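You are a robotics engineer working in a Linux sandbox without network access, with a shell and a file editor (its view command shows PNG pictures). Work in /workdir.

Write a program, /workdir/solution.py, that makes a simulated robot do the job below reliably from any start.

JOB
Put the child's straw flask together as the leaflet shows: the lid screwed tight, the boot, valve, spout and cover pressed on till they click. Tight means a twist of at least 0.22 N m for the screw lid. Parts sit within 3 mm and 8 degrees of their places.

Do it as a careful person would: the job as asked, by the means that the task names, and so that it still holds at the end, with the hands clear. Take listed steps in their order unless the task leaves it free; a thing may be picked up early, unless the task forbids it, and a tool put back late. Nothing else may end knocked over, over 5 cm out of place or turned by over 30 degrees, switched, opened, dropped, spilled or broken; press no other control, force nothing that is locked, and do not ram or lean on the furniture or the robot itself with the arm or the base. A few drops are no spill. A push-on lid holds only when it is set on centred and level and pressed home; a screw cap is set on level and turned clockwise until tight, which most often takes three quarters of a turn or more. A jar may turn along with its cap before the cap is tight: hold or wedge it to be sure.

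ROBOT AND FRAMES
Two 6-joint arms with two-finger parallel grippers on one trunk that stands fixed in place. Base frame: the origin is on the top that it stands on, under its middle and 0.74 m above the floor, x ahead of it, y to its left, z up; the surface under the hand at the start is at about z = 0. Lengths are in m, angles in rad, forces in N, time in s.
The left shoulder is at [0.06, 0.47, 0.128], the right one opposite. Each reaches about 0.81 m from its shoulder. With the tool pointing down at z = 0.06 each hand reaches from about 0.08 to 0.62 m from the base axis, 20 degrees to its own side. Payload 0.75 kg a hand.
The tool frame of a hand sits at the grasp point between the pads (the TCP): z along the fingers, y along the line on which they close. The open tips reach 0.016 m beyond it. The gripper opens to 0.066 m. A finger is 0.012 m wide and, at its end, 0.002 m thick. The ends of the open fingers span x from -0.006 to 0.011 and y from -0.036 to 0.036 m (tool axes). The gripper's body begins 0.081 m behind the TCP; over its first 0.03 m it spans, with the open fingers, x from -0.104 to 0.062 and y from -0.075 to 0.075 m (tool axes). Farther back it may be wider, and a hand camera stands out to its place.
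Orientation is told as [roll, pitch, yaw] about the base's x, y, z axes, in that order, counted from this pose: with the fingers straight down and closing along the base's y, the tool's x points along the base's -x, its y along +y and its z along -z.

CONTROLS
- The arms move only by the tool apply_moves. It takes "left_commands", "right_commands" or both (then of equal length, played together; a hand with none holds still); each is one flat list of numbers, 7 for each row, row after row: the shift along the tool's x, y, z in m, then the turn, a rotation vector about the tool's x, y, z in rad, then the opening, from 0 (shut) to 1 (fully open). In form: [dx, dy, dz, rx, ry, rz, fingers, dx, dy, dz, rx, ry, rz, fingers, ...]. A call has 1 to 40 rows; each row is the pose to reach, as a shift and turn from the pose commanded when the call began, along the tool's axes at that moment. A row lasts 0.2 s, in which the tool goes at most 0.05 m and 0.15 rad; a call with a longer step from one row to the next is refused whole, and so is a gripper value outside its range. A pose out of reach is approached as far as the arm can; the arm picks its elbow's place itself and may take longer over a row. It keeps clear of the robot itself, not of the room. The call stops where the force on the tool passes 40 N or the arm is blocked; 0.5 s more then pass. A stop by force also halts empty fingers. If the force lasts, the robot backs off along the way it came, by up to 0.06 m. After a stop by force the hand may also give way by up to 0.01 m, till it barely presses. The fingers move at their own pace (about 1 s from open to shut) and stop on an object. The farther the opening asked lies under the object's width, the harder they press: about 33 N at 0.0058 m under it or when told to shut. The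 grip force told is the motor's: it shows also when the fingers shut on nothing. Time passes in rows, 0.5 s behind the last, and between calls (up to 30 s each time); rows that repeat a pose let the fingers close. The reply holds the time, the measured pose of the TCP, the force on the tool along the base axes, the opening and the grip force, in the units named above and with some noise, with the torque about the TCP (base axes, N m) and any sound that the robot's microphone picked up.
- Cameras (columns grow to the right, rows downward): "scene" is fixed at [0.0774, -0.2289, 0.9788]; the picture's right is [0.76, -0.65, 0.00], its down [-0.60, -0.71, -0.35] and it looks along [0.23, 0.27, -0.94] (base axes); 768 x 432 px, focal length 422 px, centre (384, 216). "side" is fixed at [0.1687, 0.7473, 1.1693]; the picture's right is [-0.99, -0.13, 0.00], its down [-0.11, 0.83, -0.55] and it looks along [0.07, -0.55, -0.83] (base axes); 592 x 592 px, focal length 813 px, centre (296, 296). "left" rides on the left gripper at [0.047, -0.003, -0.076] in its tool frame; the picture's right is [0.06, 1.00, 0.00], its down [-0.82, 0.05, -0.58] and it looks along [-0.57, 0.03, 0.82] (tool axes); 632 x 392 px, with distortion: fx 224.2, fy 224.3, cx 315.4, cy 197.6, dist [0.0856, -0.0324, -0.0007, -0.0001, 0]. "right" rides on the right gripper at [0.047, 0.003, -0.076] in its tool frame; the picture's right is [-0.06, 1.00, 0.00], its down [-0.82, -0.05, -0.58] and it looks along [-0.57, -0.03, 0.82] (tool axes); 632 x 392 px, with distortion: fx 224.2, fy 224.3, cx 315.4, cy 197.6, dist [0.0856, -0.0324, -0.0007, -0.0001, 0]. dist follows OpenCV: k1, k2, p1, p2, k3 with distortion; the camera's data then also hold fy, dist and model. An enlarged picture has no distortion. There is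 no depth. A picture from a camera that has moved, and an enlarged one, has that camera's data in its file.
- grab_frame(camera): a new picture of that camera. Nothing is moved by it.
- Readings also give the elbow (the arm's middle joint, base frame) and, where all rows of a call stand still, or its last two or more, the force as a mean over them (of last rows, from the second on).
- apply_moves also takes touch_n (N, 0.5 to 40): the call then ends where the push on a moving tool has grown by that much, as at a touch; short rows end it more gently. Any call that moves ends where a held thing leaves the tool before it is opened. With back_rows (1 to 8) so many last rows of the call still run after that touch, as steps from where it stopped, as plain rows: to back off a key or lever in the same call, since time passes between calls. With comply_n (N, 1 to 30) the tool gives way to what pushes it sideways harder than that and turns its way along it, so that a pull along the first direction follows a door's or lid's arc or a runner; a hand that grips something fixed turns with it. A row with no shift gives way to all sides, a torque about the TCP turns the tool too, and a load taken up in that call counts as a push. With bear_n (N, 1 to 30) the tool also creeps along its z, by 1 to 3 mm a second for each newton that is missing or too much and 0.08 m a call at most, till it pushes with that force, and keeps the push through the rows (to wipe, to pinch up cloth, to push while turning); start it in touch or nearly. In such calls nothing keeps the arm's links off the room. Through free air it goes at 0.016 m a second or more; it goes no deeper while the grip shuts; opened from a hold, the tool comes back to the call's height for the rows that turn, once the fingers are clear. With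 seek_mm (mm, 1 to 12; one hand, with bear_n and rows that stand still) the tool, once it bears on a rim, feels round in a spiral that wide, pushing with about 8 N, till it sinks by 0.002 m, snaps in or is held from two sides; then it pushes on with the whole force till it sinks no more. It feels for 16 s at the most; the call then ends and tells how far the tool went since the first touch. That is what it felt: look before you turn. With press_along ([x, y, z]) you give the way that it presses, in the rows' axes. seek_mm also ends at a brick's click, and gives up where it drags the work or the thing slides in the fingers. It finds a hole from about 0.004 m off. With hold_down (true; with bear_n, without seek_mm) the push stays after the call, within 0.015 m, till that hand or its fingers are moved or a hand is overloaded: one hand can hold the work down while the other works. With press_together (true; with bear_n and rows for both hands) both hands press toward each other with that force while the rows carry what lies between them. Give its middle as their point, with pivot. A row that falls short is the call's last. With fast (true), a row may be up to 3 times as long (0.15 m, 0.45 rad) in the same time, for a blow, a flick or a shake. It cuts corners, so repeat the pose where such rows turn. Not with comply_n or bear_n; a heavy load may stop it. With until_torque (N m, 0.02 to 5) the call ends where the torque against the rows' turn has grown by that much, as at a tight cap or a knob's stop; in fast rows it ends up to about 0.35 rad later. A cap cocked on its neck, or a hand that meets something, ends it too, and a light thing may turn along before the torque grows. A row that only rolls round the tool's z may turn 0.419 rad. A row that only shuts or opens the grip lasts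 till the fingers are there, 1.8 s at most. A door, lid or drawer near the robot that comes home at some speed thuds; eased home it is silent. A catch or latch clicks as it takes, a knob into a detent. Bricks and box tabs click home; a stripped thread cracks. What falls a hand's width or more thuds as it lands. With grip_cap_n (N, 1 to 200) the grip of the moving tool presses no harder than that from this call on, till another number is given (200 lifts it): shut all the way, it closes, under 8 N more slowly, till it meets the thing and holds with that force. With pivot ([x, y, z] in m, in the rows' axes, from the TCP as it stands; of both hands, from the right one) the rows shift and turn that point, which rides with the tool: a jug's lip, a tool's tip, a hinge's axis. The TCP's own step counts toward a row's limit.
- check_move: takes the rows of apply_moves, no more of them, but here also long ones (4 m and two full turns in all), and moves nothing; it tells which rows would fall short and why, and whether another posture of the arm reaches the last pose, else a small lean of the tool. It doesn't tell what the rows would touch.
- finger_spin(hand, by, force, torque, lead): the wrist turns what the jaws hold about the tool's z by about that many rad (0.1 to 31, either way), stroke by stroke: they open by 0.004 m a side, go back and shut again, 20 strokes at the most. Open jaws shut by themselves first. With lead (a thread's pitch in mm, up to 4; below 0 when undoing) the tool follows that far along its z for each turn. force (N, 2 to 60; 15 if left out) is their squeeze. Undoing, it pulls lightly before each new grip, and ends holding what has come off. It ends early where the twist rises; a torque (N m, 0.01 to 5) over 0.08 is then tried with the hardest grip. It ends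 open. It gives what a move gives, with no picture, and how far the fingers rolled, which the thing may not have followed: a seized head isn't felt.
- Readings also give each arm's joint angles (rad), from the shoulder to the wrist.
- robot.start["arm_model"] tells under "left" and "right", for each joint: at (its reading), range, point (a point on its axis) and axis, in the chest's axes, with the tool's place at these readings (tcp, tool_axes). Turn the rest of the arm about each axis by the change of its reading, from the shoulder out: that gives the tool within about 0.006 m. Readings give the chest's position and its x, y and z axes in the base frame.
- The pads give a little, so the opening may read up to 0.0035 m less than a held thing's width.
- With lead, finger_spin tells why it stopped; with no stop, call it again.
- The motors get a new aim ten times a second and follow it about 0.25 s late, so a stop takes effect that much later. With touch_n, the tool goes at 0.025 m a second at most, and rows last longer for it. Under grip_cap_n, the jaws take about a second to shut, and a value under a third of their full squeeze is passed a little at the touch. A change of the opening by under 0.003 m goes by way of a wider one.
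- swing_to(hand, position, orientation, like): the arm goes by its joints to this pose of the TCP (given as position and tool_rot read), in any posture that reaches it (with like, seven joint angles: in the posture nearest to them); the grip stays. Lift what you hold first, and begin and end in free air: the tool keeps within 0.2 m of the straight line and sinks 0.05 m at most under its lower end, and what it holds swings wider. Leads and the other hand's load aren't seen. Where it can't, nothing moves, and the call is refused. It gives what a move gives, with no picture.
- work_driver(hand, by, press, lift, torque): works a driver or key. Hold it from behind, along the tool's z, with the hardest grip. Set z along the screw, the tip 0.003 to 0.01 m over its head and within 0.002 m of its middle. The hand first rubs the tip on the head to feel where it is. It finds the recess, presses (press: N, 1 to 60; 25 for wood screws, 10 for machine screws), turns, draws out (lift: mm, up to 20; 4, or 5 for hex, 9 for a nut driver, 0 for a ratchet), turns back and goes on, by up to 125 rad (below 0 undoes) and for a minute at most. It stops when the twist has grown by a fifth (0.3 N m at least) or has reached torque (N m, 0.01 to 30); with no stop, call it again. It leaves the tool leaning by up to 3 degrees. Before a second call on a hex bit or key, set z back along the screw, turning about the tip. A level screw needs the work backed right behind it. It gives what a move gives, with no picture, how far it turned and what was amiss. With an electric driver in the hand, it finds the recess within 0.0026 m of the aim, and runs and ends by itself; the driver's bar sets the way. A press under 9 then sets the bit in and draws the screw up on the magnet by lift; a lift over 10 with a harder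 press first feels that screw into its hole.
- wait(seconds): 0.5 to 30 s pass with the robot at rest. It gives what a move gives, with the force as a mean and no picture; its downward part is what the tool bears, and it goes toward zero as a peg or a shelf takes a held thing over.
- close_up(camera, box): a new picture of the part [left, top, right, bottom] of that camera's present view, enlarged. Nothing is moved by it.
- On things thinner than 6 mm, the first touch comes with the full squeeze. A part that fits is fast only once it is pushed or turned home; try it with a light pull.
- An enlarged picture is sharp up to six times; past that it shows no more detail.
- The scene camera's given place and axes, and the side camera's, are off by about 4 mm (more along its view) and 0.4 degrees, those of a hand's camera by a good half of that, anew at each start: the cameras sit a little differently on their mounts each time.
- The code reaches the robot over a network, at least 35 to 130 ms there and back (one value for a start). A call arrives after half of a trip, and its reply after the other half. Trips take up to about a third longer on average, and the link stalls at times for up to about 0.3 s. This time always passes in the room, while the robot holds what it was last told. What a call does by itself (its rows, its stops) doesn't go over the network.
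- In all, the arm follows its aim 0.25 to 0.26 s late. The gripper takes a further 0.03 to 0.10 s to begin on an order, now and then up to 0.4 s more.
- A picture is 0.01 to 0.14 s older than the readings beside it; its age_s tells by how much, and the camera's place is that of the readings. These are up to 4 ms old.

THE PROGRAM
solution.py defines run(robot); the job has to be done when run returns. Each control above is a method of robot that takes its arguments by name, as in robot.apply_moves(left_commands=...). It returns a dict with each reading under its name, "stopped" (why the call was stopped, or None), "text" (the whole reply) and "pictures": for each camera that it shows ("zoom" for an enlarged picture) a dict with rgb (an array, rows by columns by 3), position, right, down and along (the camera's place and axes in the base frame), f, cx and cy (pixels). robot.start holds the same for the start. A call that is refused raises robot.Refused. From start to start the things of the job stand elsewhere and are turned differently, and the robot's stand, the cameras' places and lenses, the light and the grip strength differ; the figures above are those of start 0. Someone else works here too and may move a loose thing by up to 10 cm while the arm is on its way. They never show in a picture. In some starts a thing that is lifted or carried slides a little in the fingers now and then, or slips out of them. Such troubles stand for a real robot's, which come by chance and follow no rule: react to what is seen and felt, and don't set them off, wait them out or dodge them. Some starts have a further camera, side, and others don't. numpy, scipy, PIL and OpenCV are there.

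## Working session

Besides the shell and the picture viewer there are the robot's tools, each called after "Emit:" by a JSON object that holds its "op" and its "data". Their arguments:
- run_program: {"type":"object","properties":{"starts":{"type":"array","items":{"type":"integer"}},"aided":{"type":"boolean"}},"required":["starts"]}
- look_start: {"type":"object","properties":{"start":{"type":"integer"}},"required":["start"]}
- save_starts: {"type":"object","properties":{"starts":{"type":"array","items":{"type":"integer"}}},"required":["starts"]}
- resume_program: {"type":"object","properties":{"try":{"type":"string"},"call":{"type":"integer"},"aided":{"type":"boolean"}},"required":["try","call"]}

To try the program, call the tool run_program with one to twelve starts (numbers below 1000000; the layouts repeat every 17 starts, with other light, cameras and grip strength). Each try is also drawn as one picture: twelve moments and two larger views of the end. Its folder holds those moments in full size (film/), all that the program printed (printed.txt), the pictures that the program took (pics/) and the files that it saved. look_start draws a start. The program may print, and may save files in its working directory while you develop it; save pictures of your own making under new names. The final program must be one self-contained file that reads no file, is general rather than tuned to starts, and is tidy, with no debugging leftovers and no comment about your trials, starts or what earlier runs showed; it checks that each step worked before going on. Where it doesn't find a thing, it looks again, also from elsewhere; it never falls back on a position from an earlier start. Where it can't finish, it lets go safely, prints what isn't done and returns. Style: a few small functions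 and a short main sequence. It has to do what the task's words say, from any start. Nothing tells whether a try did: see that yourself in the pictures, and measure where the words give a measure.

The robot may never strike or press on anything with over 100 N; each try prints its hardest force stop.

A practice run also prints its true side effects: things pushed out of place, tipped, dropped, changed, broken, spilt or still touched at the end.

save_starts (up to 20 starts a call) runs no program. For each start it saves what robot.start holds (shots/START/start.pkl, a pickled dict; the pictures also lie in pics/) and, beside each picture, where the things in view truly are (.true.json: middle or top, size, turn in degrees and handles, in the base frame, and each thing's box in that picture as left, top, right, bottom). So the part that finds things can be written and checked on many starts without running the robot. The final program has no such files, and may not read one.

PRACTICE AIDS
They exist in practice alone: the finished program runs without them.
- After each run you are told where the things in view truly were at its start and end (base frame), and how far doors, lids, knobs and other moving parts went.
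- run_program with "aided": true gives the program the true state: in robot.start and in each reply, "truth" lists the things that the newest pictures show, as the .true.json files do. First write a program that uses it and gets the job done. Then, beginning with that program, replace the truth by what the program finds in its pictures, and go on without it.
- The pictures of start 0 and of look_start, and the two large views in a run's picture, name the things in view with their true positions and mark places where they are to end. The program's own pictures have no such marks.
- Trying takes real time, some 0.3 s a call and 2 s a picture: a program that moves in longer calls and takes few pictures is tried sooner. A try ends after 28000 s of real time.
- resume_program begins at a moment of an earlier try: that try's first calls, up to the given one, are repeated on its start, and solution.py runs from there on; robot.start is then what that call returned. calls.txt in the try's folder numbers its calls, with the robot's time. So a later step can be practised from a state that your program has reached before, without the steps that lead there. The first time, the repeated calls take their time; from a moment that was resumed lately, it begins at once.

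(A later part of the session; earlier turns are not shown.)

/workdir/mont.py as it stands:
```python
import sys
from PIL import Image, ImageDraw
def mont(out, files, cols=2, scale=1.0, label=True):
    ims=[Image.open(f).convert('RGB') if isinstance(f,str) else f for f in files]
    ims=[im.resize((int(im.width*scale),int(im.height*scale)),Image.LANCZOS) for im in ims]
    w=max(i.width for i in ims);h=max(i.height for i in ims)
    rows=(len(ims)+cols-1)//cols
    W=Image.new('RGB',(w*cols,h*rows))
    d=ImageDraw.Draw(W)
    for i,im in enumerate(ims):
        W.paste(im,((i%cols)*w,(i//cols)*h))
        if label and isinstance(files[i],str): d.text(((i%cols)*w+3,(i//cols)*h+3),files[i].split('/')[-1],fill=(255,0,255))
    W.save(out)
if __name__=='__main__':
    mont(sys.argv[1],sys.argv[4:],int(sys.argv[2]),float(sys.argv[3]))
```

```bash
cd /workdir && grep -n "STEP\|TROUBLE\|truth" runs/032_start143/out.txt | cut -c1-220 | head -40; cat tmp/o1 | cut -c1-150; grep -c ok tmp/o2; grep FAIL tmp/o2 | cut -c1-300
```

```text
1:   truth boot(416,-168,0) ring(261,311,0) seal(373,141,0) straw(371,-302,5) flask(218,97,0) lid(271,-166,0) valve(346,-75,0) spout(317,7,0) cover(175,-226,0)
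2:== STEP get_ready c1 t=0
3:   truth boot(416,-168,0) ring(261,311,0) seal(373,141,0) straw(371,-302,5) flask(218,97,0) lid(271,-166,0) valve(346,-75,0) spout(317,7,0) cover(175,-226,0)
4:== STEP survey c6 t=8
17:   truth boot(416,-168,0) ring(261,311,0) seal(373,141,0) straw(371,-302,5) flask(218,97,0) lid(271,-166,0) valve(346,-75,0) spout(317,7,0) cover(175,-226,0)
18:== STEP mount flask c20 t=8
37:   truth flask(180,-80,4)
38:== STEP mount ring c68 t=92
61:   truth ring(180,-79,94) flask(180,-80,4)
62:== STEP mount seal c116 t=221
82:   truth seal(180,-80,112) flask(180,-80,4)
83:== STEP mount lid c162 t=339
98:   truth flask(180,-79,4) lid(180,-79,112)
99:== STEP screw_lid c188 t=383
124:   truth flask(178,-82,4) lid(178,-82,106)
125:== STEP find_lid_peg c241 t=525
130:   truth flask(178,-82,4) lid(178,-82,106)
131:== STEP mount straw c248 t=537
144:!! TROUBLE c276 ['attempt:1857', 'mount:1718', 'set_on:1670', '<genexpr>:1670', 'lower:1641', 'glide:675', 'follow:665']
145:   truth boot(176,-85,-1 TILT5) ring(174,-93,91 TILT5) seal(174,-94,112 TILT5) straw(184,-73,134 TILT24) flask(175,-89,3 TILT5) lid(173,-94,106 TILT5) valve(346,-75,0) spout(317,7,0) cover(175,-226,0)
174:!! TROUBLE c330 ['attempt:1857', 'mount:1717', 'fetch:1561', 'pick:1482', 'close_on:1472', 'approach:1455']
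175:   truth boot(351,-250,0) ring(351,-251,94) seal(352,-250,112) straw(352,-250,21) flask(351,-250,4) lid(351,-250,106) valve(346,-75,0) spout(317,7,0) cover(175,-226,0)
255:!! TROUBLE c454 ['attempt:1856', 'recover:1843', 'survey:1436']
256:   truth boot(351,-250,0) ring(351,-251,94) straw(352,-250,21) flask(351,-250,4) lid(351,-250,106) valve(346,-75,0) spout(317,7,0) cover(175,-226,0)
339:!! TROUBLE c582 ['attempt:1856', 'recover:1843', 'survey:1436']
340:   truth boot(351,-250,0) ring(351,-251,94) straw(352,-250,21) flask(351,-250,4) lid(351,-250,106) valve(346,-75,0) spout(317,7,0) cover(175,-226,0)
418:!! TROUBLE c705 ['attempt:1856', 'recover:1843', 'survey:1436']
419:   truth boot(351,-250,0) ring(351,-251,94) straw(352,-250,21) flask(351,-250,4) lid(351,-250,106) valve(346,-75,0) spout(317,7,0) cover(175,-226,0)
497:!! TROUBLE c828 ['attempt:1856', 'recover:1843', 'survey:1436']
498:   truth boot(351,-250,0) ring(351,-251,94) straw(352,-250,21) flask(351,-250,4) lid(351,-250,106) valve(346,-75,0) spout(317,7,0) cover(175,-226,0)
580:!! TROUBLE c958 ['attempt:1857', 'mount:1717', 'fetch:1562', 'make_way:1528', 'move:1519', 'pick:1482', 'close_on:1472', 'approach:1455']
581:   truth boot(351,-250,0) ring(351,-251,94) straw(352,-250,21) flask(351,-250,4) lid(351,-250,106) valve(346,-75,0) spout(317,7,0) cover(175,-226,0)
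663:!! TROUBLE c1085 ['attempt:1856', 'recover:1843', 'survey:1436']
664:   truth boot(351,-250,0) ring(351,-251,94) straw(352,-250,21) flask(351,-250,4) lid(351,-250,106) valve(346,-75,0) spout(317,7,0) cover(175,-226,0)
666:   truth flask(351,-250,4) lid(351,-250,106)
667:== STEP finish c1087 t=2391
668:   truth boot(351,-250,0) ring(351,-251,94) straw(352,-250,21) flask(351,-250,4) lid(351,-250,106) valve(346,-75,0) spout(317,7,0) cover(175,-226,0)
0 [ 195. -146.] 12s 1944 rows fla:r0.0 rin:l0.3 rin:r0.0 sea:l0.0 sea:r0.0 lid:l0.0 lid:r0.0 sta:r0.0 swing swing str:r0.0 val:l0.3 val:r0.0 spo:r0.3 
1 [ 178. -160.] 10s 1934 rows sta:r0.2 fla:l0.0 fla:r0.0 rin:l0.0 rin:r0.0 sea:l0.0 sea:r0.0 lid:r0.0 sta:r0.0 swing swing str:r0.0 val:r0.3 spo:r0.0 
2 [ 178. -140.] 15s 1978 rows spo:r0.0 sta:r0.2 fla:l0.3 fla:r0.0 rin:l0.0 rin:r0.0 sea:r0.5 lid:r0.0 sta:r0.0 swing swing str:r0.0 val:r0.0 spo:r0.0 
3 [ 265. -178.] 10s 1725 rows fla:r0.0 rin:l0.1 rin:r0.0 sea:l0.3 sea:r0.0 lid:r0.0 sta:r0.0 swing swing str:r0.0 val:r0.0 spo:r0.0 cov:r0.0
4 [ 178. -160.] 11s 1604 rows sta:r0.0 fla:r0.3 rin:l0.0 rin:r0.0 sea:r0.0 lid:r0.0 sta:r0.0 swing swing str:r0.0 val:r0.3 spo:r0.3 cov:r0.0
5 [ 238. -160.] 17s 1622 rows lid:r0.0 cov:r0.0 sta:r0.4 fla:r0.0 rin:r0.6 sea:r0.5 lid:r0.0 sta:r0.0 swing swing str:r0.0 val:r0.3 spo:r0.0 cov:r0.0
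6 [ 178. -120.] 14s 1716 rows sta:r0.2 fla:l0.5 fla:r0.0 rin:r0.0 sea:r0.3 lid:r0.0 sta:r0.0 swing swing str:r0.0 val:r0.0 spo:r0.0 cov:r0.0
7 [178. -80.] 41s 1889 rows sta:r0.0 fla:r0.5 rin:l0.5 rin:r0.0 sea:l0.4 sea:r0.0 lid:r0.0 sta:r0.0 swing swing str:r0.0 val:r0.0 spo:r0.0 cov:r0.0
8 [198. -80.] 23s 1796 rows sta:l0.0 fla:r0.0 rin:l0.5 rin:r0.0 sea:r0.0 lid:r0.0 sta:r0.0 swing swing str:r0.0 val:r0.0 spo:r0.0 cov:r0.0
9 [ 218. -160.] 9s 1648 rows cov:r0.0 sta:r0.0 fla:r0.3 rin:l0.0 rin:r0.0 sea:r0.5 lid:r0.0 sta:r0.0 swing swing str:r0.0 val:r0.5 spo:r0.0 cov:r0.0
10 [ 298. -160.] 22s 1860 rows sta:r0.0 fla:r0.6 !2 rin:l0.5 rin:r0.0 sea:l0.4 sea:r0.0 lid:r0.5 sta:r0.0 swing swing str:r0.0 val:r0.0 spo:r0.3 cov:r
11 [ 158. -200.] 17s 1636 rows sta:r0.3 fla:r0.0 rin:r0.0 sea:l0.0 sea:r0.0 lid:r0.0 sta:r0.0 swing swing str:r0.0 val:r0.3 spo:r0.0 cov:r0.0
12 [ 275. -233.] 8s 1440 rows cov:r0.0 fla:r0.0 rin:r0.2 sea:r0.3 lid:r0.4 sta:r0.0 swing swing str:r0.0 val:r0.0 spo:r0.3 cov:r0.0
13 [ 238. -120.] 10s 1711 rows sta:r0.0 fla:r0.6 !2 rin:l0.0 rin:r0.0 sea:r0.3 lid:r0.0 sta:r0.0 swing swing str:r0.0 val:r0.0 spo:r0.0 cov:r0.0
14 [ 198. -120.] 15s 1797 rows sta:r0.0 fla:l0.0 fla:r0.0 rin:l0.3 rin:r0.0 sea:r0.3 lid:r0.0 sta:r0.0 swing swing str:r0.0 val:r0.3 spo:r0.0 cov:r0.0
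15 [ 198. -140.] 14s 1835 rows sta:r0.0 fla:l0.4 fla:r0.0 rin:l0.5 rin:r0.0 sea:r0.0 lid:r0.0 sta:r0.0 swing swing str:r0.0 val:r0.6 spo:r0.0 cov:r0.2
16 [ 178. -180.] 27s 1886 rows cov:r0.0 sta:r0.0 fla:r0.0 rin:r0.5 sea:l0.0 sea:r0.0 lid:l0.0 lid:r0.0 sta:r0.0 swing swing str:r0.3 val:r0.3 spo:r0.3
60
```

```bash
cd /workdir && sed -n 125,175p runs/032_start143/out.txt | cut -c1-200 | grep -v "spot#"; for f in runs/0{29,31,32}_*/out.txt; do echo ${f:5:12} $(awk '/STEP mount straw/,/STEP mount valve/' $f | grep -E "lower c[0-9]+ 0.137" | head -1 | cut -d' ' -f5-8) $(awk '/STEP mount straw/,/STEP mount valve/' $f | grep -E "hold#" | head -2 | cut -d' ' -f6-7); done
```

```text
== STEP find_lid_peg c241 t=525
 look#59 c243 r stack 0.81 [-0.5,-0.1,-0.5,2.6,0.1] s14 chi 0.4
 look#60 c245 r stack 0.80 [-1.6,0.8,-0.0,9.0,14.6] s4 chi 30.8
 look#61 c247 r stack 0.85 [0.0,-0.1,0.2,1.1,1.2] s4 chi 0.3
  peg 56 0.96 0.59
   truth flask(178,-82,4) lid(178,-82,106)
== STEP mount straw c248 t=537
 look#62 c250 r straw 0.96 [12.4,-2.4,-9.4,17.7,-32.2] s21 chi 14.9
 look#63 c252 r straw 0.98 [3.5,2.3,-2.2,12.0,-18.0] s7 chi 4.1
  settle x5 last [-0.6,0.4,1.7]
 SHUT c257 right straw [376.0,-296.0,3.0] pitch 0.03 q6 -0.1 F[-0.6, 0.1, 4.8] T[0.03, -0.03, 0.03] open 9.5 grip 33  
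 hold#64 c259 r straw 0.91 [-1.5,-4.2,2.7,-29.4,20.7] s12
 look#65 c260 r stack 0.75 [-0.9,0.2,0.4,-0.8,-1.5] s14 chi 0.2
 look#66 c262 r stack 0.80 [-1.3,1.2,0.8,10.0,13.8] s6 chi 15.9
 hold#67 c264 r straw 0.97 [0.8,1.1,-2.3,8.2,-4.4] s12
 look#68 c265 r stack 0.81 [0.5,-0.5,0.3,-2.1,-6.8] s4 chi 6.2
  settle x7 last [0.7,-0.1,1.2]
 lower c274 0.137 [-0.3,-0.8,-3.3] F[-2.8, -5.2, 6.2] T[-0.06, 0.06, 0.0] open 9.5 grip 33  
the right arm was stopped: stopped in row 5 (right hand): the force on the tool passed its limit at 41 N (the readings are from after the stop); the commanded pose is now the measured one
!! TROUBLE c276 ['attempt:1857', 'mount:1718', 'set_on:1670', '<genexpr>:1670', 'lower:1641', 'glide:675', 'follow:665']
   truth boot(176,-85,-1 TILT5) ring(174,-93,91 TILT5) seal(174,-94,112 TILT5) straw(184,-73,134 TILT24) flask(175,-89,3 TILT5) lid(173,-94,106 TILT5) valve(346,-75,0) spout(317,7,0) cover(175,-226,0)
 look#79 c294 r stack 0.82 [-3.2,-5.1,-0.7,-6.8,13.5] s19 chi 3.1
 look#80 c296 r stack 0.82 [0.1,-0.5,-0.0,-1.4,1.2] s4 chi 0.8
  settle x7 last [0.4,0.0,1.4]
 SHUT c303 right stack [174.0,-83.0,-0.0] pitch 0.00 q6 0.9 F[0.4, 0.2, -0.1] T[-0.02, 0.04, 0.01] open 54.9 grip 33  
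 travel c303 r need 4
 hold#81 c305 r stack 0.78 [0.9,0.9,0.1,3.8,-9.4] s12
  settle x2 last [-0.1,0.3,0.2]
 site [340.0,-240.0,0.0] []
 look#82 c311 r stack 0.73 [0.8,0.9,0.5,2.8,-4.5] s16 chi 0.4
 look#83 c313 r stack 0.77 [-0.3,0.0,-0.1,2.0,-1.5] s5 chi 0.3
  settle x5 last [-0.5,-0.1,-0.3]
 SHUT c318 right stack [40.0,-160.0,0.0] pitch 0.00 q6 0.2 F[0.0, 0.5, 7.2] T[-0.08, -0.06, -0.03] open 54.3 grip 32  
 hold#84 c320 r stack 0.79 [0.7,1.3,-1.8,15.6,-2.8] s12
  settle x2 last [-2.1,0.8,-0.7]
 look#85 c326 r straw 0.01 [-9.7,0.7,-15.2,99.4,-0.5] s20
 look#86 c328 r straw 0.45 [4.6,-23.9,-12.0,-53.7,-90.1] s20
the straw is not where it was
!! TROUBLE c330 ['attempt:1857', 'mount:1717', 'fetch:1561', 'pick:1482', 'close_on:1472', 'approach:1455']
   truth boot(351,-250,0) ring(351,-251,94) seal(352,-250,112) straw(352,-250,21) flask(351,-250,4) lid(351,-250,106) valve(346,-75,0) spout(317,7,0) cover(175,-226,0)
029_start10/ [-0.5,-0.4,-0.2] F[3.7, 5.4, 3.1] 0.99 [-3.1,-4.6,1.3,-25.8,32.5] 0.99 [0.5,-0.3,-0.1,0.9,-3.0]
029_start102
029_start103 [-0.3,0.8,1.7] F[1.7, 5.1, 2.2] 0.99 [-1.4,-5.0,1.5,-43.2,8.1] 0.97 [0.4,0.4,-0.6,-2.1,0.1]
029_start11/ [0.5,0.8,1.2] F[2.1, 4.2, 2.1] 0.99 [-2.6,-4.7,0.5,-41.8,6.3] 0.98 [-0.5,-0.3,-0.5,-2.4,-1.0]
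029_start110 [0.7,-1.3,0.5] F[2.1, 7.3, 4.6] 0.99 [-1.5,-4.4,1.2,-27.0,13.1] 0.99 [0.3,-0.7,-0.6,-1.1,-0.3]
029_start12/ [-0.3,0.7,1.0] F[2.9, 4.2, 3.2] 0.99 [-4.0,-4.7,0.5,-33.2,26.9] 0.95 [0.1,-0.5,-0.6,-2.4,0.5]
029_start13/ [-0.2,-0.9,-0.1] F[3.0, 5.8, 2.8] 1.00 [-1.8,-5.2,1.3,-41.7,15.8] 0.98 [0.5,-0.6,-1.0,-3.2,-2.7]
029_start14/ [-0.1,0.1,0.6] F[3.6, 5.7, 3.1] 0.97 [-2.8,-3.3,1.1,-27.2,22.9] 0.97 [-0.2,-0.3,-0.3,-3.6,1.4]
029_start4/o [0.4,-1.4,-0.4] F[2.2, 4.6, 2.6] 0.99 [-0.6,2.0,-0.4,1.1,-4.0] 0.97 [-0.6,0.4,0.1,-0.4,-1.0]
029_start6/o [0.9,-0.1,2.1] F[1.7, 4.2, 2.9] 0.98 [0.9,0.5,-0.7,-1.7,-2.0] 0.98 [1.5,-0.2,-0.6,-3.2,-6.9]
031_start120 [-0.6,-0.2,-1.4] F[1.3, 6.1, 3.0] 0.98 [-2.7,-5.5,0.8,-41.3,19.2] 0.97 [-0.0,-0.2,-0.7,-2.1,-0.3]
031_start121
031_start122 [-0.2,0.1,0.0] F[2.6, 4.1, 3.6] 0.99 [-0.5,-1.7,0.1,-13.5,4.1] 0.99 [0.5,0.6,-0.8,-1.5,-2.3]
031_start123 [-2.1,-0.1,-1.7] F[1.6, 4.2, 5.0] 0.98 [0.1,-0.0,0.7,-1.8,-2.9] 0.97 [0.6,-0.3,-0.4,-2.2,-2.9]
031_start124 [-0.1,-0.8,2.3] F[1.4, 2.5, 2.2] 0.97 [-3.4,-3.1,0.7,-23.9,25.0] 0.93 [-0.6,-1.5,-0.5,-12.1,6.6]
031_start125 [-0.4,-0.3,-0.1] F[1.2, 0.0, 2.6] 0.99 [-0.3,-0.3,0.8,-11.7,-10.8] 0.99 [-1.1,1.1,-0.3,-0.7,2.3]
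031_start126 [0.3,-1.5,-0.3] F[3.5, 6.6, 3.9] 0.99 [-1.7,-5.5,1.2,-40.0,19.2] 0.99 [0.4,-0.3,-0.5,0.2,-1.6]
031_start127 [0.8,0.1,-0.5] F[2.8, 7.4, 4.2] 0.96 [4.9,2.2,0.6,21.3,-30.7] 0.99 [0.7,0.8,-0.3,5.9,-0.7]
031_start128
031_start129 [0.2,-0.9,-0.2] F[4.0, 5.8, 3.9] 0.99 [-3.9,-4.8,2.1,-38.2,33.3] 0.96 [-0.3,-0.0,0.2,-1.2,-0.4]
031_start130 [-0.6,-0.7,-0.2] F[1.3, 3.5, 1.8] 0.99 [-3.3,-5.6,0.8,-38.7,25.5] 0.95 [0.4,0.2,-1.9,-8.9,2.8]
031_start131 [0.2,-0.9,-0.6] F[1.2, 1.8, 2.4] 0.99 [-4.3,-4.3,0.9,-36.6,35.4] 0.48 [30.6,8.4,1.0,6.3,-161.4]
032_start121 [-0.8,-1.8,0.5] F[2.7, 6.1, 2.8] 0.86 [-2.6,-4.1,5.5,-26.4,22.2] 0.94 [0.4,-0.6,-5.4,3.8,-3.4]
032_start132 [-0.4,0.0,-3.4] F[-2.0, -3.2, 7.8] 0.99 [-1.0,-4.5,0.9,-24.8,19.2] 0.98 [1.4,-0.6,-0.6,-2.7,-3.4]
032_start133 [-1.0,-0.8,-1.9] F[1.4, 4.4, 1.3] 0.98 [-3.1,-3.6,0.8,-27.8,13.0] 0.95 [-0.8,-0.6,-1.3,-3.5,1.7]
032_start134 [1.4,-0.7,0.4] F[1.8, 5.0, 2.3] 1.00 [-2.5,-5.1,1.4,-29.5,24.2] 0.86 [-0.3,-0.4,3.5,-19.6,11.8]
032_start135 [-0.7,0.7,-0.5] F[1.7, 5.6, 3.3] 1.00 [0.8,0.4,2.4,-3.0,-15.9] 1.00 [-0.0,0.0,-0.2,0.9,-1.6]
032_start136 [-0.4,-0.5,-0.1] F[2.6, 4.6, 3.3] 0.99 [-2.1,-5.1,1.0,-36.6,13.6] 0.98 [0.6,-0.7,-0.6,-3.3,-3.5]
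032_start137 [-1.3,-0.9,1.5] F[2.2, 4.9, 3.5] 0.99 [-0.8,-0.9,1.2,-4.6,0.8] 0.99 [0.3,-0.0,0.0,-0.2,-5.0]
032_start139 [-0.9,1.3,-0.8] F[3.1, 4.9, 3.4] 0.86 [-3.1,-3.0,6.5,-28.7,15.4] 0.97 [-0.0,-0.0,-7.0,-4.9,5.8]
032_start140 [1.4,-0.2,0.2] F[2.1, 3.2, 3.0] 0.99 [-1.5,-0.2,0.9,-1.2,18.9] 0.98 [0.0,-0.2,-0.5,-1.2,0.6]
032_start141 [0.6,-0.6,-0.2] F[2.3, 3.7, 2.4] 0.97 [-1.2,-2.7,0.7,-17.8,8.7] 0.94 [-0.6,-0.7,-1.4,-13.0,7.6]
032_start142 [-1.2,-0.6,1.7] F[0.8, 5.5, 3.0] 0.90 [0.1,-0.7,0.8,-6.5,10.3] 0.97 [0.6,-0.6,-2.1,1.3,-2.0]
032_start143 [-0.3,-0.8,-3.3] F[-2.8, -5.2, 6.2] 0.91 [-1.5,-4.2,2.7,-29.4,20.7] 0.97 [0.8,1.1,-2.3,8.2,-4.4]
```

```bash
cd /workdir && rm -f tmp/a.png; python3 mont.py tmp/a.png 3 1 runs/032_start132/v/0{71,74,75}.jpg $(awk '/STEP mount straw/,/TROUBLE/' runs/032_start143/out.txt | grep -oE "(hold|look)#[0-9]+" | cut -d# -f2 | awk '{printf "runs/032_start143/v/%03d.jpg\n",$1}' | sed -n '3p;6p;7p')
```

```text
(no output)
```

View /workdir/tmp/a.png

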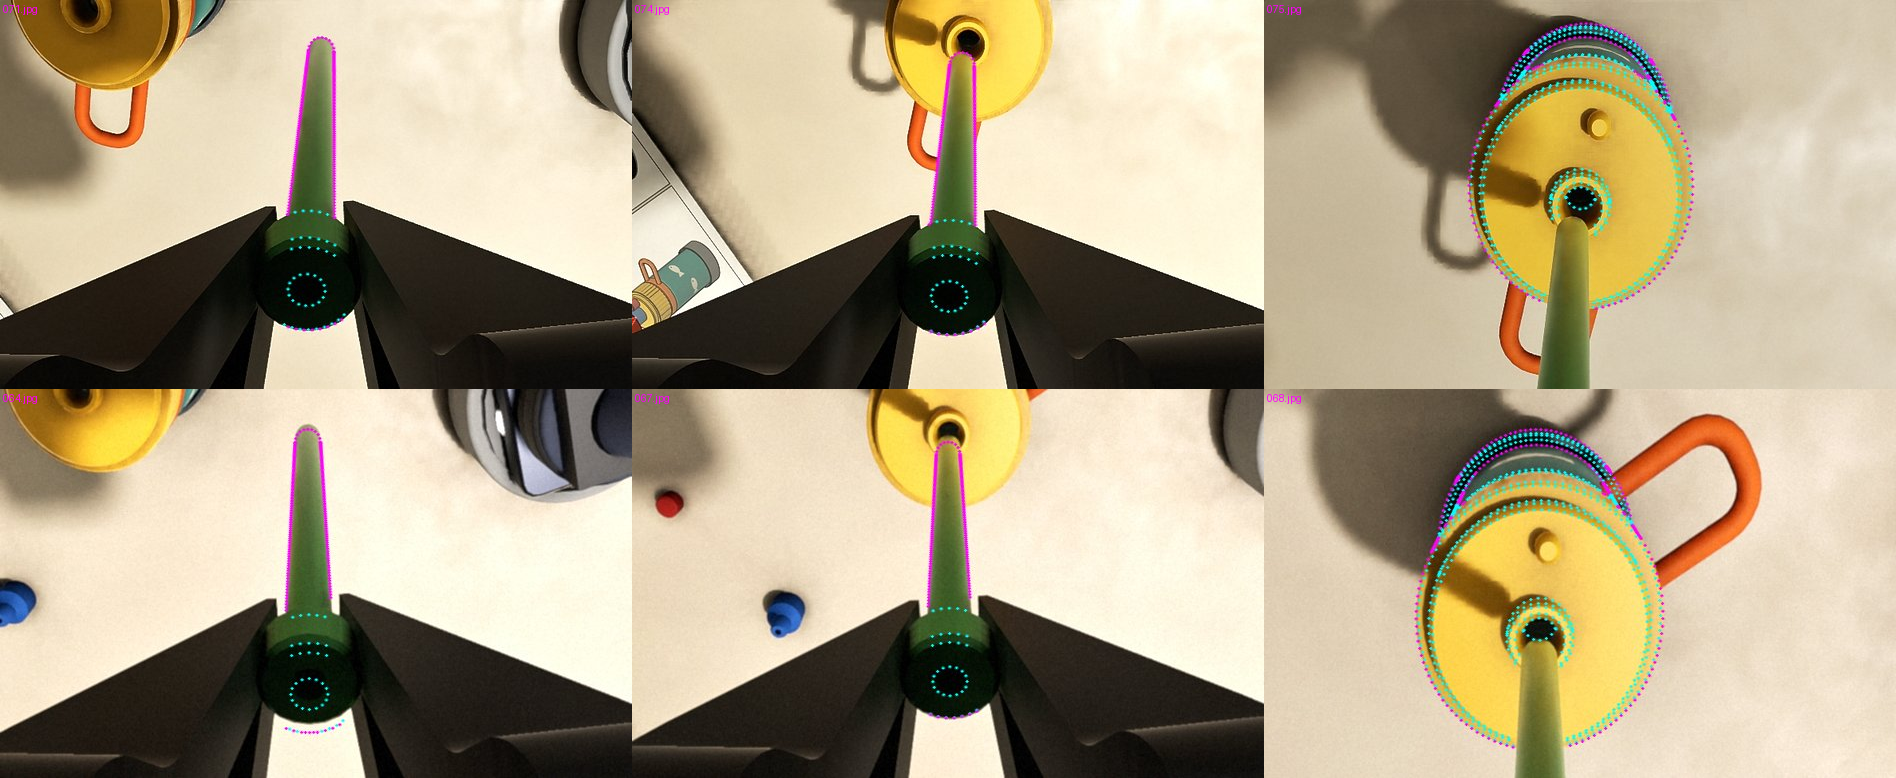

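```bash
cd /workdir && cat dev/harness.py; ls runs/032_start132/pics | sed -n 1,8p | tr '\n' ' '; sed -n 1,12p runs/032_start132/calls.txt; grep -n close_up runs/032_start132/calls.txt | wc -l; ls runs/032_start132/pics/*zoom.png | wc -l; cat tmp/l1.py
```

```text
"""dev harness: logs every call, sends prints to out.txt"""
import sys,pickle,traceback,numpy as np,time
from base import Rec
import tr
np.set_printoptions(precision=2,suppress=True,linewidth=200)
def harness(robot,fn):
    rb=Rec(robot); rb.offset=0; tr.RB[0]=rb; so=sys.stdout; sys.stdout=open('out.txt','w',buffering=1); t=time.time()
    try: fn(rb); tr.truth(); print('END %d calls %.0f s real %.0f cpu'%(len(rb.log),time.time()-t,time.process_time()))
    except Exception: traceback.print_exc(file=sys.stdout); print(traceback.format_exc()[-200:],file=so)
    finally: rb.save(); sys.stdout.close(); sys.stdout=so
000_left.json 000_left.png 000_right.json 000_right.png 000_scene.json 000_scene.png 000_side.json 000_side.png 1 0.1 s grab_frame
2 4.6 s apply_moves
3 4.7 s grab_frame
4 7.7 s apply_moves
5 7.8 s grab_frame
6 8.0 s grab_frame
7 8.1 s grab_frame
8 8.7 s close_up
9 9.1 s close_up
10 9.4 s close_up
11 9.8 s close_up
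12 10.1 s close_up
147
147
import pickle,sys
L=pickle.load(open(sys.argv[1]+'/log.pkl','rb'))
for i in map(int,sys.argv[2:]):
    n,k,r=L[i]; print(i,n,{a:(b if not isinstance(b,list) else len(b)//7) for a,b in k.items()}); print('   ',r['text'][:700].replace('\n',' | '))
```

```bash
cd /workdir && for s in 132 133 142; do awk '/STEP screw_lid/,/TROUBLE/' runs/032_start$s/out.txt | grep -E " l stack|TROUBLE" | cut -c1-230; done; echo; awk '/STEP screw_lid/,/STEP find/' runs/032_start137/out.txt | cut -c1-200 | grep -v "spot#" | head -40; for s in 137 141; do awk '/STEP mount flask/,/STEP mount ring/' runs/032_start$s/out.txt | cut -c1-200 | grep -B7 -A2 TROUBLE; done
```

```text
 look#53 c208 l stack 0.70 [-3.5,12.4,6.6,81.6,-69.0] s32 chi 43.0
 look#54 c210 l stack 0.77 [-5.3,12.8,5.6,78.3,-65.6] s30 chi 68.0
!! TROUBLE c210 ['attempt:1857', 'screw_lid:1800', 'steady_flask:1770']
 look#51 c201 l stack 0.80 [5.8,10.3,2.3,64.3,-63.7] s26 chi 65.9
 look#52 c203 l stack 0.82 [3.8,10.6,2.0,74.5,-65.1] s24 chi 81.7
!! TROUBLE c203 ['attempt:1857', 'screw_lid:1800', 'steady_flask:1770']
 look#54 c202 l stack 0.77 [-20.9,-8.1,4.7,-100.5,11.3] s34 chi 149.4
 look#55 c204 l stack 0.80 [-21.2,-8.2,5.0,-97.3,8.8] s33 chi 91.7
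!! TROUBLE c204 ['attempt:1857', 'screw_lid:1800', 'steady_flask:1770']

== STEP screw_lid c216 t=368
 look#67 c218 r stack 0.85 [-0.5,0.7,-0.9,-1.6,-6.3] s14 chi 1.9
 look#68 c220 r stack 0.89 [-0.2,0.0,-0.4,0.7,-0.7] s4 chi 0.7
  settle x3 last [-0.7,0.0,-1.0]
 SHUT c223 right stack [172.0,-160.0,-0.0] pitch 0.00 q6 -2.8 F[-1.4, -0.8, 3.3] T[0.1, -0.06, 0.02] open 54.1 grip 33  
 stroke c224 5.65 q6 2.89 z 133.6 F[-0.1, 0.8, 6.1] T[0.08, 0.06, 0.05] open 54.1 grip 33  
the fingers missed the lid
  settle x3 last [1.2,0.1,0.3]
!! TROUBLE c231 ['attempt:1857', 'screw_lid:1798', 'regrip:1758', 'shut_on:1466']
   truth boot(169,-149,-1 TILT4) ring(175,-147,93 TILT4) seal(176,-147,112 TILT4) straw(347,-321,5) flask(172,-148,4 TILT4) lid(176,-147,109 TILT4) valve(430,-363,0) spout(339,-27,0) cover(197,-279,0)
 look#78 c248 r stack 0.85 [1.2,-3.4,-2.3,-4.6,-5.6] s19 chi 5.9
 look#79 c250 r stack 0.88 [-0.2,-0.2,-0.5,2.9,1.0] s4 chi 1.8
  settle x4 last [0.1,-0.6,0.7]
 SHUT c254 right stack [176.0,-145.0,-2.0] pitch 0.00 q6 -2.8 F[0.5, 1.8, 7.6] T[-0.16, 0.08, 0.01] open 54.0 grip 33  
 stroke c255 11.28 q6 2.87 z 128.3 F[-0.9, 1.3, 5.8] T[-0.1, 0.1, 0.07] open 54.0 grip 33  
  settle x3 last [-0.1,0.3,1.1]
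 look#80 c265 l stack 0.80 [-1.9,-3.3,2.7,-13.1,25.3] s25 chi 7.4
 look#81 c267 l stack 0.79 [1.1,-0.4,0.5,-2.3,-0.6] s6 chi 1.8
  settle x2 last [-0.1,-0.2,0.8]
 look#82 c269 l stack 0.80 [0.1,0.1,-0.3,-4.1,-2.5] s5 chi 1.3
  settle x2 last [-0.5,0.1,0.5]
 stroke c272 13.07 q6 0.41 z 128.8 F[1.6, -0.3, 4.9] T[0.21, 0.01, 0.04] open 54.0 grip 33  
  settle x3 last [-0.1,0.4,-0.1]
 stroke c279 13.15 q6 -1.29 z 129.7 F[-0.4, -0.8, 2.9] T[-0.12, 0.15, -0.11] open 54.8 grip 34  stopped in row 3 (right hand): the torque grew by the amount asked; th
 stroke c280 13.15 q6 -1.28 z 129.7 F[0.4, -0.3, 0.8] T[-0.07, 0.09, 0.24] open 54.8 grip 33  
 stroke c281 13.15 q6 -1.25 z 129.6 F[-0.4, -1.3, 0.3] T[-0.02, 0.11, 0.28] open 54.8 grip 33  
 stroke c282 13.15 q6 -1.22 z 129.6 F[1.7, 3.1, 2.0] T[-0.03, 0.06, 0.32] open 54.8 grip 33  
 stroke c283 13.15 q6 -1.19 z 129.7 F[-0.7, -0.5, -0.5] T[0.17, -0.07, 0.49] open 54.8 grip 33  
 look#83 c294 r stack 0.93 [0.7,0.2,1.9,3.8,7.8] s14 chi 3.0
 hold#84 c295 r lid 0.89 [-0.5,0.1,-1.0,3.9,2.1] s8
  sits lid [-0.4  0.  -0.8] 0.3
   truth flask(165,-151,4) lid(165,-151,106)
== STEP find_lid_peg c296 t=574
 hold#18 c47 l flask 0.89 [-0.3,1.1,0.1,-4.0,-3.3] s12
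  settle x2 last [-0.3,0.1,-0.8]
 look#19 c55 r flask 0.93 [-0.2,9.1,0.5,9.9,-4.7] s21 chi 4.4
 look#20 c57 r flask 0.93 [0.3,-0.5,-0.0,2.1,-0.5] s5 chi 2.0
  settle x4 last [-0.8,-0.1,1.4]
 SHUT c61 right flask [160.0,5.0,0.0] pitch 0.00 q6 -0.0 F[0.5, 4.2, 5.9] T[-0.26, 0.06, -0.03] open 54.1 grip 33  
the right arm was stopped: stopped in row 16 (right hand): the held thing left the tool; the commanded pose is now the measured one
!! TROUBLE c62 ['attempt:1857', 'mount:1718', 'set_on:1670', '<genexpr>:1670', 'line_up:1621', 'study:1581', 'travel:1042', 'follow:665']
   truth boot(176,-165,0) ring(90,234,0) seal(368,238,0) straw(347,-321,5) flask(132,-81,0) lid(272,-83,0) valve(430,-363,0) spout(339,-27,0) cover(197,-279,0)
 spot#21 c69 scene stack 0.97/0.97 at [180.0,-160.0] dz -8 up 1.0
 hold#19 c47 r stack 0.85 [0.5,-0.5,-4.2,23.6,-15.0] s12
  settle x2 last [0.7,0.9,-0.3]
 look#20 c53 r flask 0.92 [-0.5,-1.9,1.0,-1.1,1.2] s21 chi 0.9
 look#21 c55 r flask 0.87 [-0.1,0.5,-0.2,2.5,-0.2] s7 chi 0.6
  settle x4 last [-1.1,-0.3,1.1]
 SHUT c59 right flask [174.0,-224.0,0.0] pitch 0.00 q6 -0.1 F[-0.5, -0.4, 5.0] T[-0.01, 0.0, -0.02] open 54.4 grip 24  
the right arm was stopped: stopped in row 10 (right hand): the held thing left the tool; the commanded pose is now the measured one
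!! TROUBLE c60 ['attempt:1857', 'mount:1718', 'set_on:1670', '<genexpr>:1670', 'line_up:1621', 'study:1581', 'travel:1042', 'follow:665']
   truth boot(261,-195,0) ring(87,198,0) seal(224,136,0) straw(284,-371,5) flask(184,-228,0) lid(207,-87,0) valve(312,-64,0) spout(235,-284,0) cover(59,-137,0)
 spot#22 c67 scene stack 0.88/0.88 at [259.0,-201.0] dz 6 up 1.0
```

```bash
cd /workdir && for s in 132 133 142; do awk '/STEP screw_lid/,/STEP find/' runs/032_start$s/out.txt | grep -v "spot#" | head -19 | cut -c1-170; echo; done; for f in runs/0{29,31,32}_*/out.txt; do echo ${f:5:12} $(awk '/STEP screw_lid/,/STEP find/' $f | grep -E " l stack" | head -1 | cut -d' ' -f6-10); done
```

```text
== STEP screw_lid c182 t=273
 look#51 c184 r stack 0.85 [-1.0,1.2,-0.9,-3.7,-0.7] s15 chi 1.3
 look#52 c186 r stack 0.87 [-0.1,0.3,-0.3,0.8,0.0] s4 chi 0.7
  settle x4 last [0.8,0.1,0.8]
 SHUT c190 right stack [238.0,-139.0,0.0] pitch 0.00 q6 -2.8 F[-0.5, -0.1, 4.1] T[0.12, 0.03, 0.0] open 54.6 grip 33  
 stroke c191 5.64 q6 2.87 z 133.4 F[0.1, 1.5, 8.3] T[-0.11, 0.1, 0.05] open 54.6 grip 33  
  settle x2 last [0.5,0.7,-1.1]
 stroke c198 11.28 q6 2.86 z 131.8 F[2.4, 2.4, 4.6] T[-0.15, 0.08, -0.02] open 54.2 grip 33  
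  settle x3 last [0.3,-0.0,0.0]
 look#53 c208 l stack 0.70 [-3.5,12.4,6.6,81.6,-69.0] s32 chi 43.0
 look#54 c210 l stack 0.77 [-5.3,12.8,5.6,78.3,-65.6] s30 chi 68.0
the left hand does not see the flask
!! TROUBLE c210 ['attempt:1857', 'screw_lid:1800', 'steady_flask:1770']
   truth boot(223,-128,-1 TILT4) ring(220,-134,93 TILT4) seal(219,-136,112 TILT4) straw(267,-458,5) flask(221,-131,4 TILT4) lid(219,-136,106 TILT4) valve(96,-100,0) spout
 look#60 c229 r stack 0.84 [-4.9,5.7,0.1,-1.6,-0.8] s19 chi 1.6
 look#61 c231 r stack 0.88 [0.2,0.1,0.6,0.3,-1.1] s4 chi 1.4
  settle x6 last [0.5,-0.1,-0.7]
 SHUT c237 right stack [230.0,-131.0,0.0] pitch 0.00 q6 -1.6 F[0.0, -0.7, 4.4] T[0.21, -0.13, 0.01] open 54.9 grip 33  
 look#62 c241 l stack 0.78 [-2.0,-0.8,3.4,-6.8,-23.6] s32 chi 2.7

== STEP screw_lid c174 t=299
 look#49 c176 r stack 0.81 [1.4,-0.8,-0.2,-5.3,-4.7] s15 chi 0.8
 look#50 c178 r stack 0.89 [-0.3,0.1,0.1,2.0,1.6] s5 chi 0.4
  settle x3 last [-0.5,0.2,-0.5]
 SHUT c181 right stack [199.0,-124.0,1.0] pitch 0.00 q6 -2.8 F[-1.7, -1.5, 1.3] T[0.19, -0.12, 0.02] open 54.8 grip 24  
 stroke c183 5.65 q6 2.85 z 134.1 F[0.6, -1.5, 6.5] T[-0.11, 0.03, 0.04] open 54.8 grip 24 pop 
  settle x2 last [-0.4,0.2,-2.1]
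 stroke c191 11.29 q6 2.85 z 132.4 F[-0.1, 0.3, 4.1] T[0.07, 0.22, 0.06] open 54.1 grip 22 popsnap 
  settle x3 last [-0.0,0.3,0.1]
 look#51 c201 l stack 0.80 [5.8,10.3,2.3,64.3,-63.7] s26 chi 65.9
 look#52 c203 l stack 0.82 [3.8,10.6,2.0,74.5,-65.1] s24 chi 81.7
 chi 54.2
the left hand does not see the flask
!! TROUBLE c203 ['attempt:1857', 'screw_lid:1800', 'steady_flask:1770']
   truth boot(199,-123,-1 TILT4) ring(196,-128,91 TILT4) seal(195,-130,112 TILT4) straw(277,-498,5) flask(197,-126,4 TILT4) lid(195,-130,106 TILT4) valve(409,-306,0) spou
 look#63 c228 r stack 0.82 [0.8,0.2,0.7,1.8,3.9] s19 chi 0.7
 look#64 c230 r stack 0.85 [0.2,-0.0,0.3,-0.1,-1.0] s4 chi 0.4
  settle x5 last [-0.5,0.6,0.8]
 SHUT c235 right stack [196.0,-121.0,1.0] pitch 0.01 q6 -1.5 F[0.7, 0.1, 7.3] T[-0.49, 0.11, -0.01] open 55.1 grip 24 popsnap 

== STEP screw_lid c158 t=263
 site [200.0,-120.0,0.0] ['cover']
 look#49 c160 r cover 0.98 [0.4,0.4,-0.6,-2.4,0.3] s19 chi 0.5
 look#50 c162 r cover 0.96 [-0.1,0.1,-0.4,-1.1,1.3] s4 chi 0.8
  settle x5 last [0.5,0.7,0.7]
 SHUT c167 right cover [260.0,-215.0,-0.0] pitch 0.15 q6 -2.3 F[1.0, -1.0, 4.1] T[-0.01, 0.0, 0.0] open 54.6 grip 33  
 hold#51 c170 r cover 0.97 [0.7,0.8,-0.7,-0.7,-3.9] s12
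  settle x2 last [0.6,-0.5,0.4]
 look#52 c177 r stack 0.85 [-1.6,0.3,-1.8,-2.6,3.6] s14 chi 2.4
 look#53 c179 r stack 0.89 [0.2,-0.2,-0.1,1.2,1.3] s5 chi 0.6
  settle x3 last [0.0,-0.8,-0.9]
 SHUT c182 right stack [198.0,-123.0,-0.0] pitch 0.00 q6 -2.9 F[-0.4, 0.8, 5.7] T[0.04, 0.05, -0.01] open 54.6 grip 33  
 stroke c183 5.64 q6 2.78 z 134.3 F[-1.8, 1.2, 5.7] T[0.08, 0.04, 0.05] open 54.6 grip 33  
  settle x3 last [-0.0,0.2,1.0]
 stroke c191 11.27 q6 2.78 z 129.4 F[-0.7, -2.1, 10.4] T[0.0, 0.16, 0.07] open 46.8 grip 32  
  settle x4 last [0.9,-0.3,-0.9]
 look#54 c202 l stack 0.77 [-20.9,-8.1,4.7,-100.5,11.3] s34 chi 149.4
 look#55 c204 l stack 0.80 [-21.2,-8.2,5.0,-97.3,8.8] s33 chi 91.7
the left hand does not see the flask

029_start10/ 0.68 [4.1,-2.4,1.6,-9.3,2.0] s26 chi 1.1
029_start102
029_start103 0.77 [-1.0,-3.8,3.2,-11.9,12.6] s25 chi 4.1
029_start11/ 0.82 [-1.5,-0.8,3.6,-11.0,6.0] s36 chi 1.4
029_start110 0.76 [-12.8,-7.2,1.7,-15.7,18.9] s25 chi 8.0
029_start12/ 0.77 [3.8,2.1,-7.7,42.3,-51.9] s46 chi 2.2
029_start13/ 0.80 [-6.7,-5.5,3.2,-2.6,-9.4] s38 chi 1.4
029_start14/ 0.76 [6.9,3.3,-0.1,-4.1,-22.9] s25 chi 3.6
029_start4/o 0.76 [-1.1,-1.4,1.4,1.5,-19.7] s30 chi 0.9
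029_start6/o 0.78 [0.9,-9.2,2.6,-8.8,3.2] s34 chi 3.7
031_start120 0.74 [-3.2,-2.8,2.0,-13.2,20.6] s24 chi 6.5
031_start121
031_start122 0.79 [-5.7,-0.1,1.7,-4.3,13.5] s25 chi 1.8
031_start123 0.79 [0.9,-3.3,3.8,-8.2,-2.5] s31 chi 1.3
031_start124 0.81 [2.6,-6.9,12.4,-47.2,14.3] s45 chi 2.1
031_start125 0.81 [-20.7,-8.7,1.5,-11.9,-5.5] s35 chi 5.7
031_start126 0.78 [-6.0,-6.3,1.3,-4.9,20.3] s24 chi 5.0
031_start127 0.80 [-16.7,-10.2,1.5,-12.0,-3.1] s28 chi 7.2
031_start128
031_start129 0.75 [-12.5,-9.1,6.1,-37.9,33.9] s26 chi 18.1
031_start130 0.82 [-4.1,-4.3,4.1,-25.8,9.5] s36 chi 7.0
031_start131 0.82 [3.7,4.1,-8.6,33.0,-48.5] s46 chi 1.7
032_start121 0.81 [3.2,-1.5,2.9,-3.4,1.0] s30 chi 1.2
032_start132 0.70 [-3.5,12.4,6.6,81.6,-69.0] s32 chi 43.0
032_start133 0.80 [5.8,10.3,2.3,64.3,-63.7] s26 chi 65.9
032_start134 0.78 [4.9,-1.1,-0.5,-2.0,12.0] s24 chi 1.4
032_start135 0.83 [6.1,-2.5,3.8,-8.6,-26.8] s30 chi 5.7
032_start136 0.78 [2.2,-0.7,0.2,-9.7,7.5] s24 chi 1.5
032_start137 0.80 [-1.9,-3.3,2.7,-13.1,25.3] s25 chi 7.4
032_start139 0.75 [-4.8,-6.2,3.5,-14.7,9.9] s25 chi 3.6
032_start140 0.78 [-5.1,-2.3,3.7,-2.0,-21.1] s31 chi 1.9
032_start141 0.80 [7.2,1.9,10.6,-46.3,16.9] s46 chi 3.1
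032_start142 0.77 [-20.9,-8.1,4.7,-100.5,11.3] s34 chi 149.4
032_start143 0.82 [-7.9,-7.9,0.6,-4.5,15.3] s24 chi 4.6
```

```bash
cd /workdir && cat tmp/l2.py; python3 tmp/l2.py runs/032_start137 right 221 232; grep -A1 "^== STEP screw" -B1 runs/032_start13[237]/out.txt | grep truth; python3 tmp/l2.py runs/032_start132 right 189 206;  python3 tmp/l2.py runs/032_start142 right 181 200
```

```text
import pickle,sys,re,numpy as np
L=pickle.load(open(sys.argv[1]+'/log.pkl','rb')); h=sys.argv[2]
for i in range(int(sys.argv[3]),int(sys.argv[4])+1):
    n,k,r=L[i]
    if n!='apply_moves': print(i,n); continue
    m=re.search(r'(hand out of reach.*|stopped.*)',r['text'])
    print(i,len(list(k.values())[0])//7,(np.array(r[h+'_position'])*1e3).round(1).tolist(),np.delete(r[h+'_joint angles'],2).round(2).tolist(),'F',r[h+'_force'],r[h+'_opening'],m.group(1)[:230] if m else '')
221 4 [169.3, -163.3, 171.3] [1.27, -0.09, 1.87, -0.08, 1.36, -2.75] F [-0.5, -0.4, 1.7] 0.066 
222 4 [170.4, -162.8, 135.8] [1.27, -0.06, 1.96, -0.08, 1.25, -2.75] F [-0.1, -0.3, 2.3] 0.066 
223 2 [170.5, -163.3, 134.7] [1.27, -0.06, 1.96, -0.08, 1.24, -2.76] F [-1.4, -0.8, 3.3] 0.0541 
224 40 [170.0, -165.0, 132.1] [1.27, -0.06, 1.97, -0.08, 1.24, 2.89] F [-0.1, 0.8, 6.1] 0.0541 
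225 2 [169.9, -165.0, 132.2] [1.27, -0.06, 1.97, -0.08, 1.24, 2.89] F [-0.5, 0.2, 0.6] 0.0541 
226 2 [169.8, -164.9, 132.2] [1.27, -0.06, 1.97, -0.08, 1.24, 2.89] F [-0.6, 0.8, -1.3] 0.066 
227 40 [169.9, -164.8, 137.1] [1.27, -0.07, 1.96, -0.08, 1.24, -1.69] F [2.2, 3.3, 0.7] 0.066 
228 9 [168.9, -165.3, 137.0] [1.27, -0.07, 1.97, -0.08, 1.24, -2.75] F [1.9, 2.0, -0.8] 0.066 
229 1 [169.0, -165.4, 135.4] [1.27, -0.07, 1.97, -0.08, 1.23, -2.76] F [-0.4, 1.2, 2.6] 0.066 
230 1 [168.0, -165.1, 131.9] [1.27, -0.06, 1.97, -0.07, 1.23, -2.76] F [-2.0, -3.4, -0.7] 0.066 
231 2 [167.8, -164.8, 131.8] [1.27, -0.06, 1.97, -0.07, 1.24, -2.77] F [-1.5, -1.5, 0.4] 0.0464 
232 grab_frame
runs/032_start132/out.txt-   truth flask(233,-136,4) lid(233,-136,112)
runs/032_start133/out.txt-   truth flask(203,-124,4) lid(203,-124,112)
runs/032_start137/out.txt-   truth flask(163,-164,4) lid(163,-164,112)
189 1 [229.4, -133.2, 136.5] [1.1, 0.09, 1.77, 0.0, 1.27, -2.77] F [-0.6, 1.5, 2.3] 0.0659 
190 2 [230.1, -133.6, 136.3] [1.1, 0.09, 1.77, -0.0, 1.27, -2.77] F [-0.5, -0.1, 4.1] 0.0546 
191 40 [228.0, -134.4, 134.0] [1.11, 0.09, 1.78, -0.0, 1.26, 2.87] F [0.1, 1.5, 8.3] 0.0546 
192 2 [228.0, -134.4, 134.1] [1.11, 0.09, 1.78, -0.0, 1.26, 2.87] F [-0.1, -0.4, 0.6] 0.0546 
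193 2 [227.8, -134.2, 134.3] [1.11, 0.09, 1.78, 0.0, 1.26, 2.87] F [-0.5, 0.2, -1.3] 0.0659 
194 40 [226.7, -132.9, 139.7] [1.11, 0.08, 1.77, 0.0, 1.27, -1.71] F [0.5, 2.2, -1.2] 0.0659 
195 9 [225.9, -132.5, 140.0] [1.11, 0.08, 1.77, 0.0, 1.27, -2.78] F [1.6, 3.4, 0.6] 0.0659 
196 1 [226.6, -134.9, 135.5] [1.11, 0.08, 1.79, -0.0, 1.25, -2.78] F [0.1, 2.1, 1.6] 0.0659 
197 2 [227.0, -135.4, 135.0] [1.11, 0.08, 1.79, -0.0, 1.25, -2.78] F [-1.6, -0.2, -0.3] 0.0542 
198 40 [226.2, -137.3, 132.4] [1.11, 0.08, 1.8, 0.0, 1.25, 2.86] F [2.4, 2.4, 4.6] 0.0542 
199 2 [226.2, -137.4, 132.5] [1.11, 0.08, 1.8, 0.0, 1.25, 2.87] F [0.4, 0.9, -3.0] 0.0542 
200 2 [225.2, -137.2, 132.4] [1.11, 0.08, 1.8, 0.0, 1.25, 2.86] F [0.1, 2.6, -0.8] 0.0659 
201 39 [224.4, -135.3, 136.5] [1.11, 0.08, 1.79, 0.0, 1.26, -1.63] F [-0.5, -1.7, -2.7] 0.0659 
202 1 [225.0, -135.2, 134.4] [1.11, 0.08, 1.79, 0.01, 1.25, -1.64] F [0.8, 0.6, 3.0] 0.0659 
203 1 [224.7, -136.0, 131.7] [1.11, 0.08, 1.8, 0.01, 1.24, -1.64] F [1.4, 0.6, 2.2] 0.0659 
204 2 [224.6, -135.7, 131.5] [1.11, 0.08, 1.8, 0.0, 1.24, -1.63] F [1.1, 0.0, 7.7] 0.0544 
205 36 [224.5, -135.5, 131.5] [1.11, 0.08, 1.8, 0.0, 1.24, -1.63] F [0.7, 0.6, 7.5] 0.0539 
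206 swing_to
181 4 [196.8, -120.9, 139.6] [1.2, 0.1, 1.75, -0.01, 1.3, -2.86] F [-0.3, 1.9, 1.8] 0.066 
182 2 [196.9, -121.0, 138.8] [1.2, 0.1, 1.75, -0.01, 1.3, -2.86] F [-0.4, 0.8, 5.7] 0.0546 
183 40 [193.8, -121.1, 136.5] [1.21, 0.1, 1.76, -0.0, 1.3, 2.78] F [-1.8, 1.2, 5.7] 0.0546 
184 2 [193.7, -121.0, 136.4] [1.21, 0.1, 1.76, -0.0, 1.3, 2.78] F [0.2, 1.8, 1.8] 0.0546 
185 2 [193.4, -120.9, 136.4] [1.21, 0.1, 1.76, -0.0, 1.3, 2.78] F [1.5, 2.8, -0.2] 0.066 
186 40 [191.7, -119.5, 140.8] [1.22, 0.09, 1.76, -0.01, 1.3, -1.8] F [0.4, 0.8, -1.8] 0.066 
187 9 [192.0, -120.0, 141.1] [1.22, 0.09, 1.76, -0.02, 1.3, -2.85] F [-0.1, -0.1, -1.6] 0.066 
188 1 [192.4, -120.3, 138.7] [1.22, 0.09, 1.77, -0.01, 1.29, -2.86] F [-1.3, -0.4, 3.5] 0.066 
189 1 [193.2, -121.2, 135.1] [1.21, 0.1, 1.77, -0.01, 1.29, -2.86] F [-0.5, -0.8, 1.1] 0.066 
190 2 [193.4, -122.3, 134.4] [1.21, 0.1, 1.77, -0.01, 1.29, -2.85] F [-0.3, -0.3, 5.4] 0.0528 
191 40 [189.7, -124.4, 131.7] [1.22, 0.09, 1.78, -0.01, 1.29, 2.78] F [-0.7, -2.1, 10.4] 0.0468 
192 2 [189.5, -124.3, 131.9] [1.22, 0.09, 1.78, -0.01, 1.29, 2.79] F [0.8, 0.3, 2.0] 0.0465 
193 2 [189.0, -123.5, 131.8] [1.22, 0.09, 1.78, -0.01, 1.29, 2.78] F [1.0, 3.2, 1.0] 0.066 
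194 38 [187.0, -123.1, 135.8] [1.22, 0.08, 1.78, -0.0, 1.28, -1.53] F [2.5, 3.6, -1.1] 0.066 
195 1 [188.5, -124.7, 133.1] [1.22, 0.08, 1.8, -0.01, 1.27, -1.54] F [-0.9, 1.6, 3.1] 0.066 
196 1 [188.4, -124.8, 134.4] [1.22, 0.08, 1.79, -0.01, 1.28, -1.54] F [-2.2, -6.0, -1.9] 0.066 
197 1 [187.9, -123.0, 134.3] [1.22, 0.08, 1.78, -0.01, 1.28, -1.54] F [-2.0, -5.3, -0.5] 0.066 
198 2 [188.2, -122.2, 134.5] [1.22, 0.08, 1.78, -0.0, 1.28, -1.53] F [-1.7, -4.4, -0.3] 0.0519 
199 36 [188.3, -121.4, 134.2] [1.22, 0.09, 1.78, -0.0, 1.27, -1.53] F [-0.8, -2.1, 0.3] 0.0519 
200 swing_to
```

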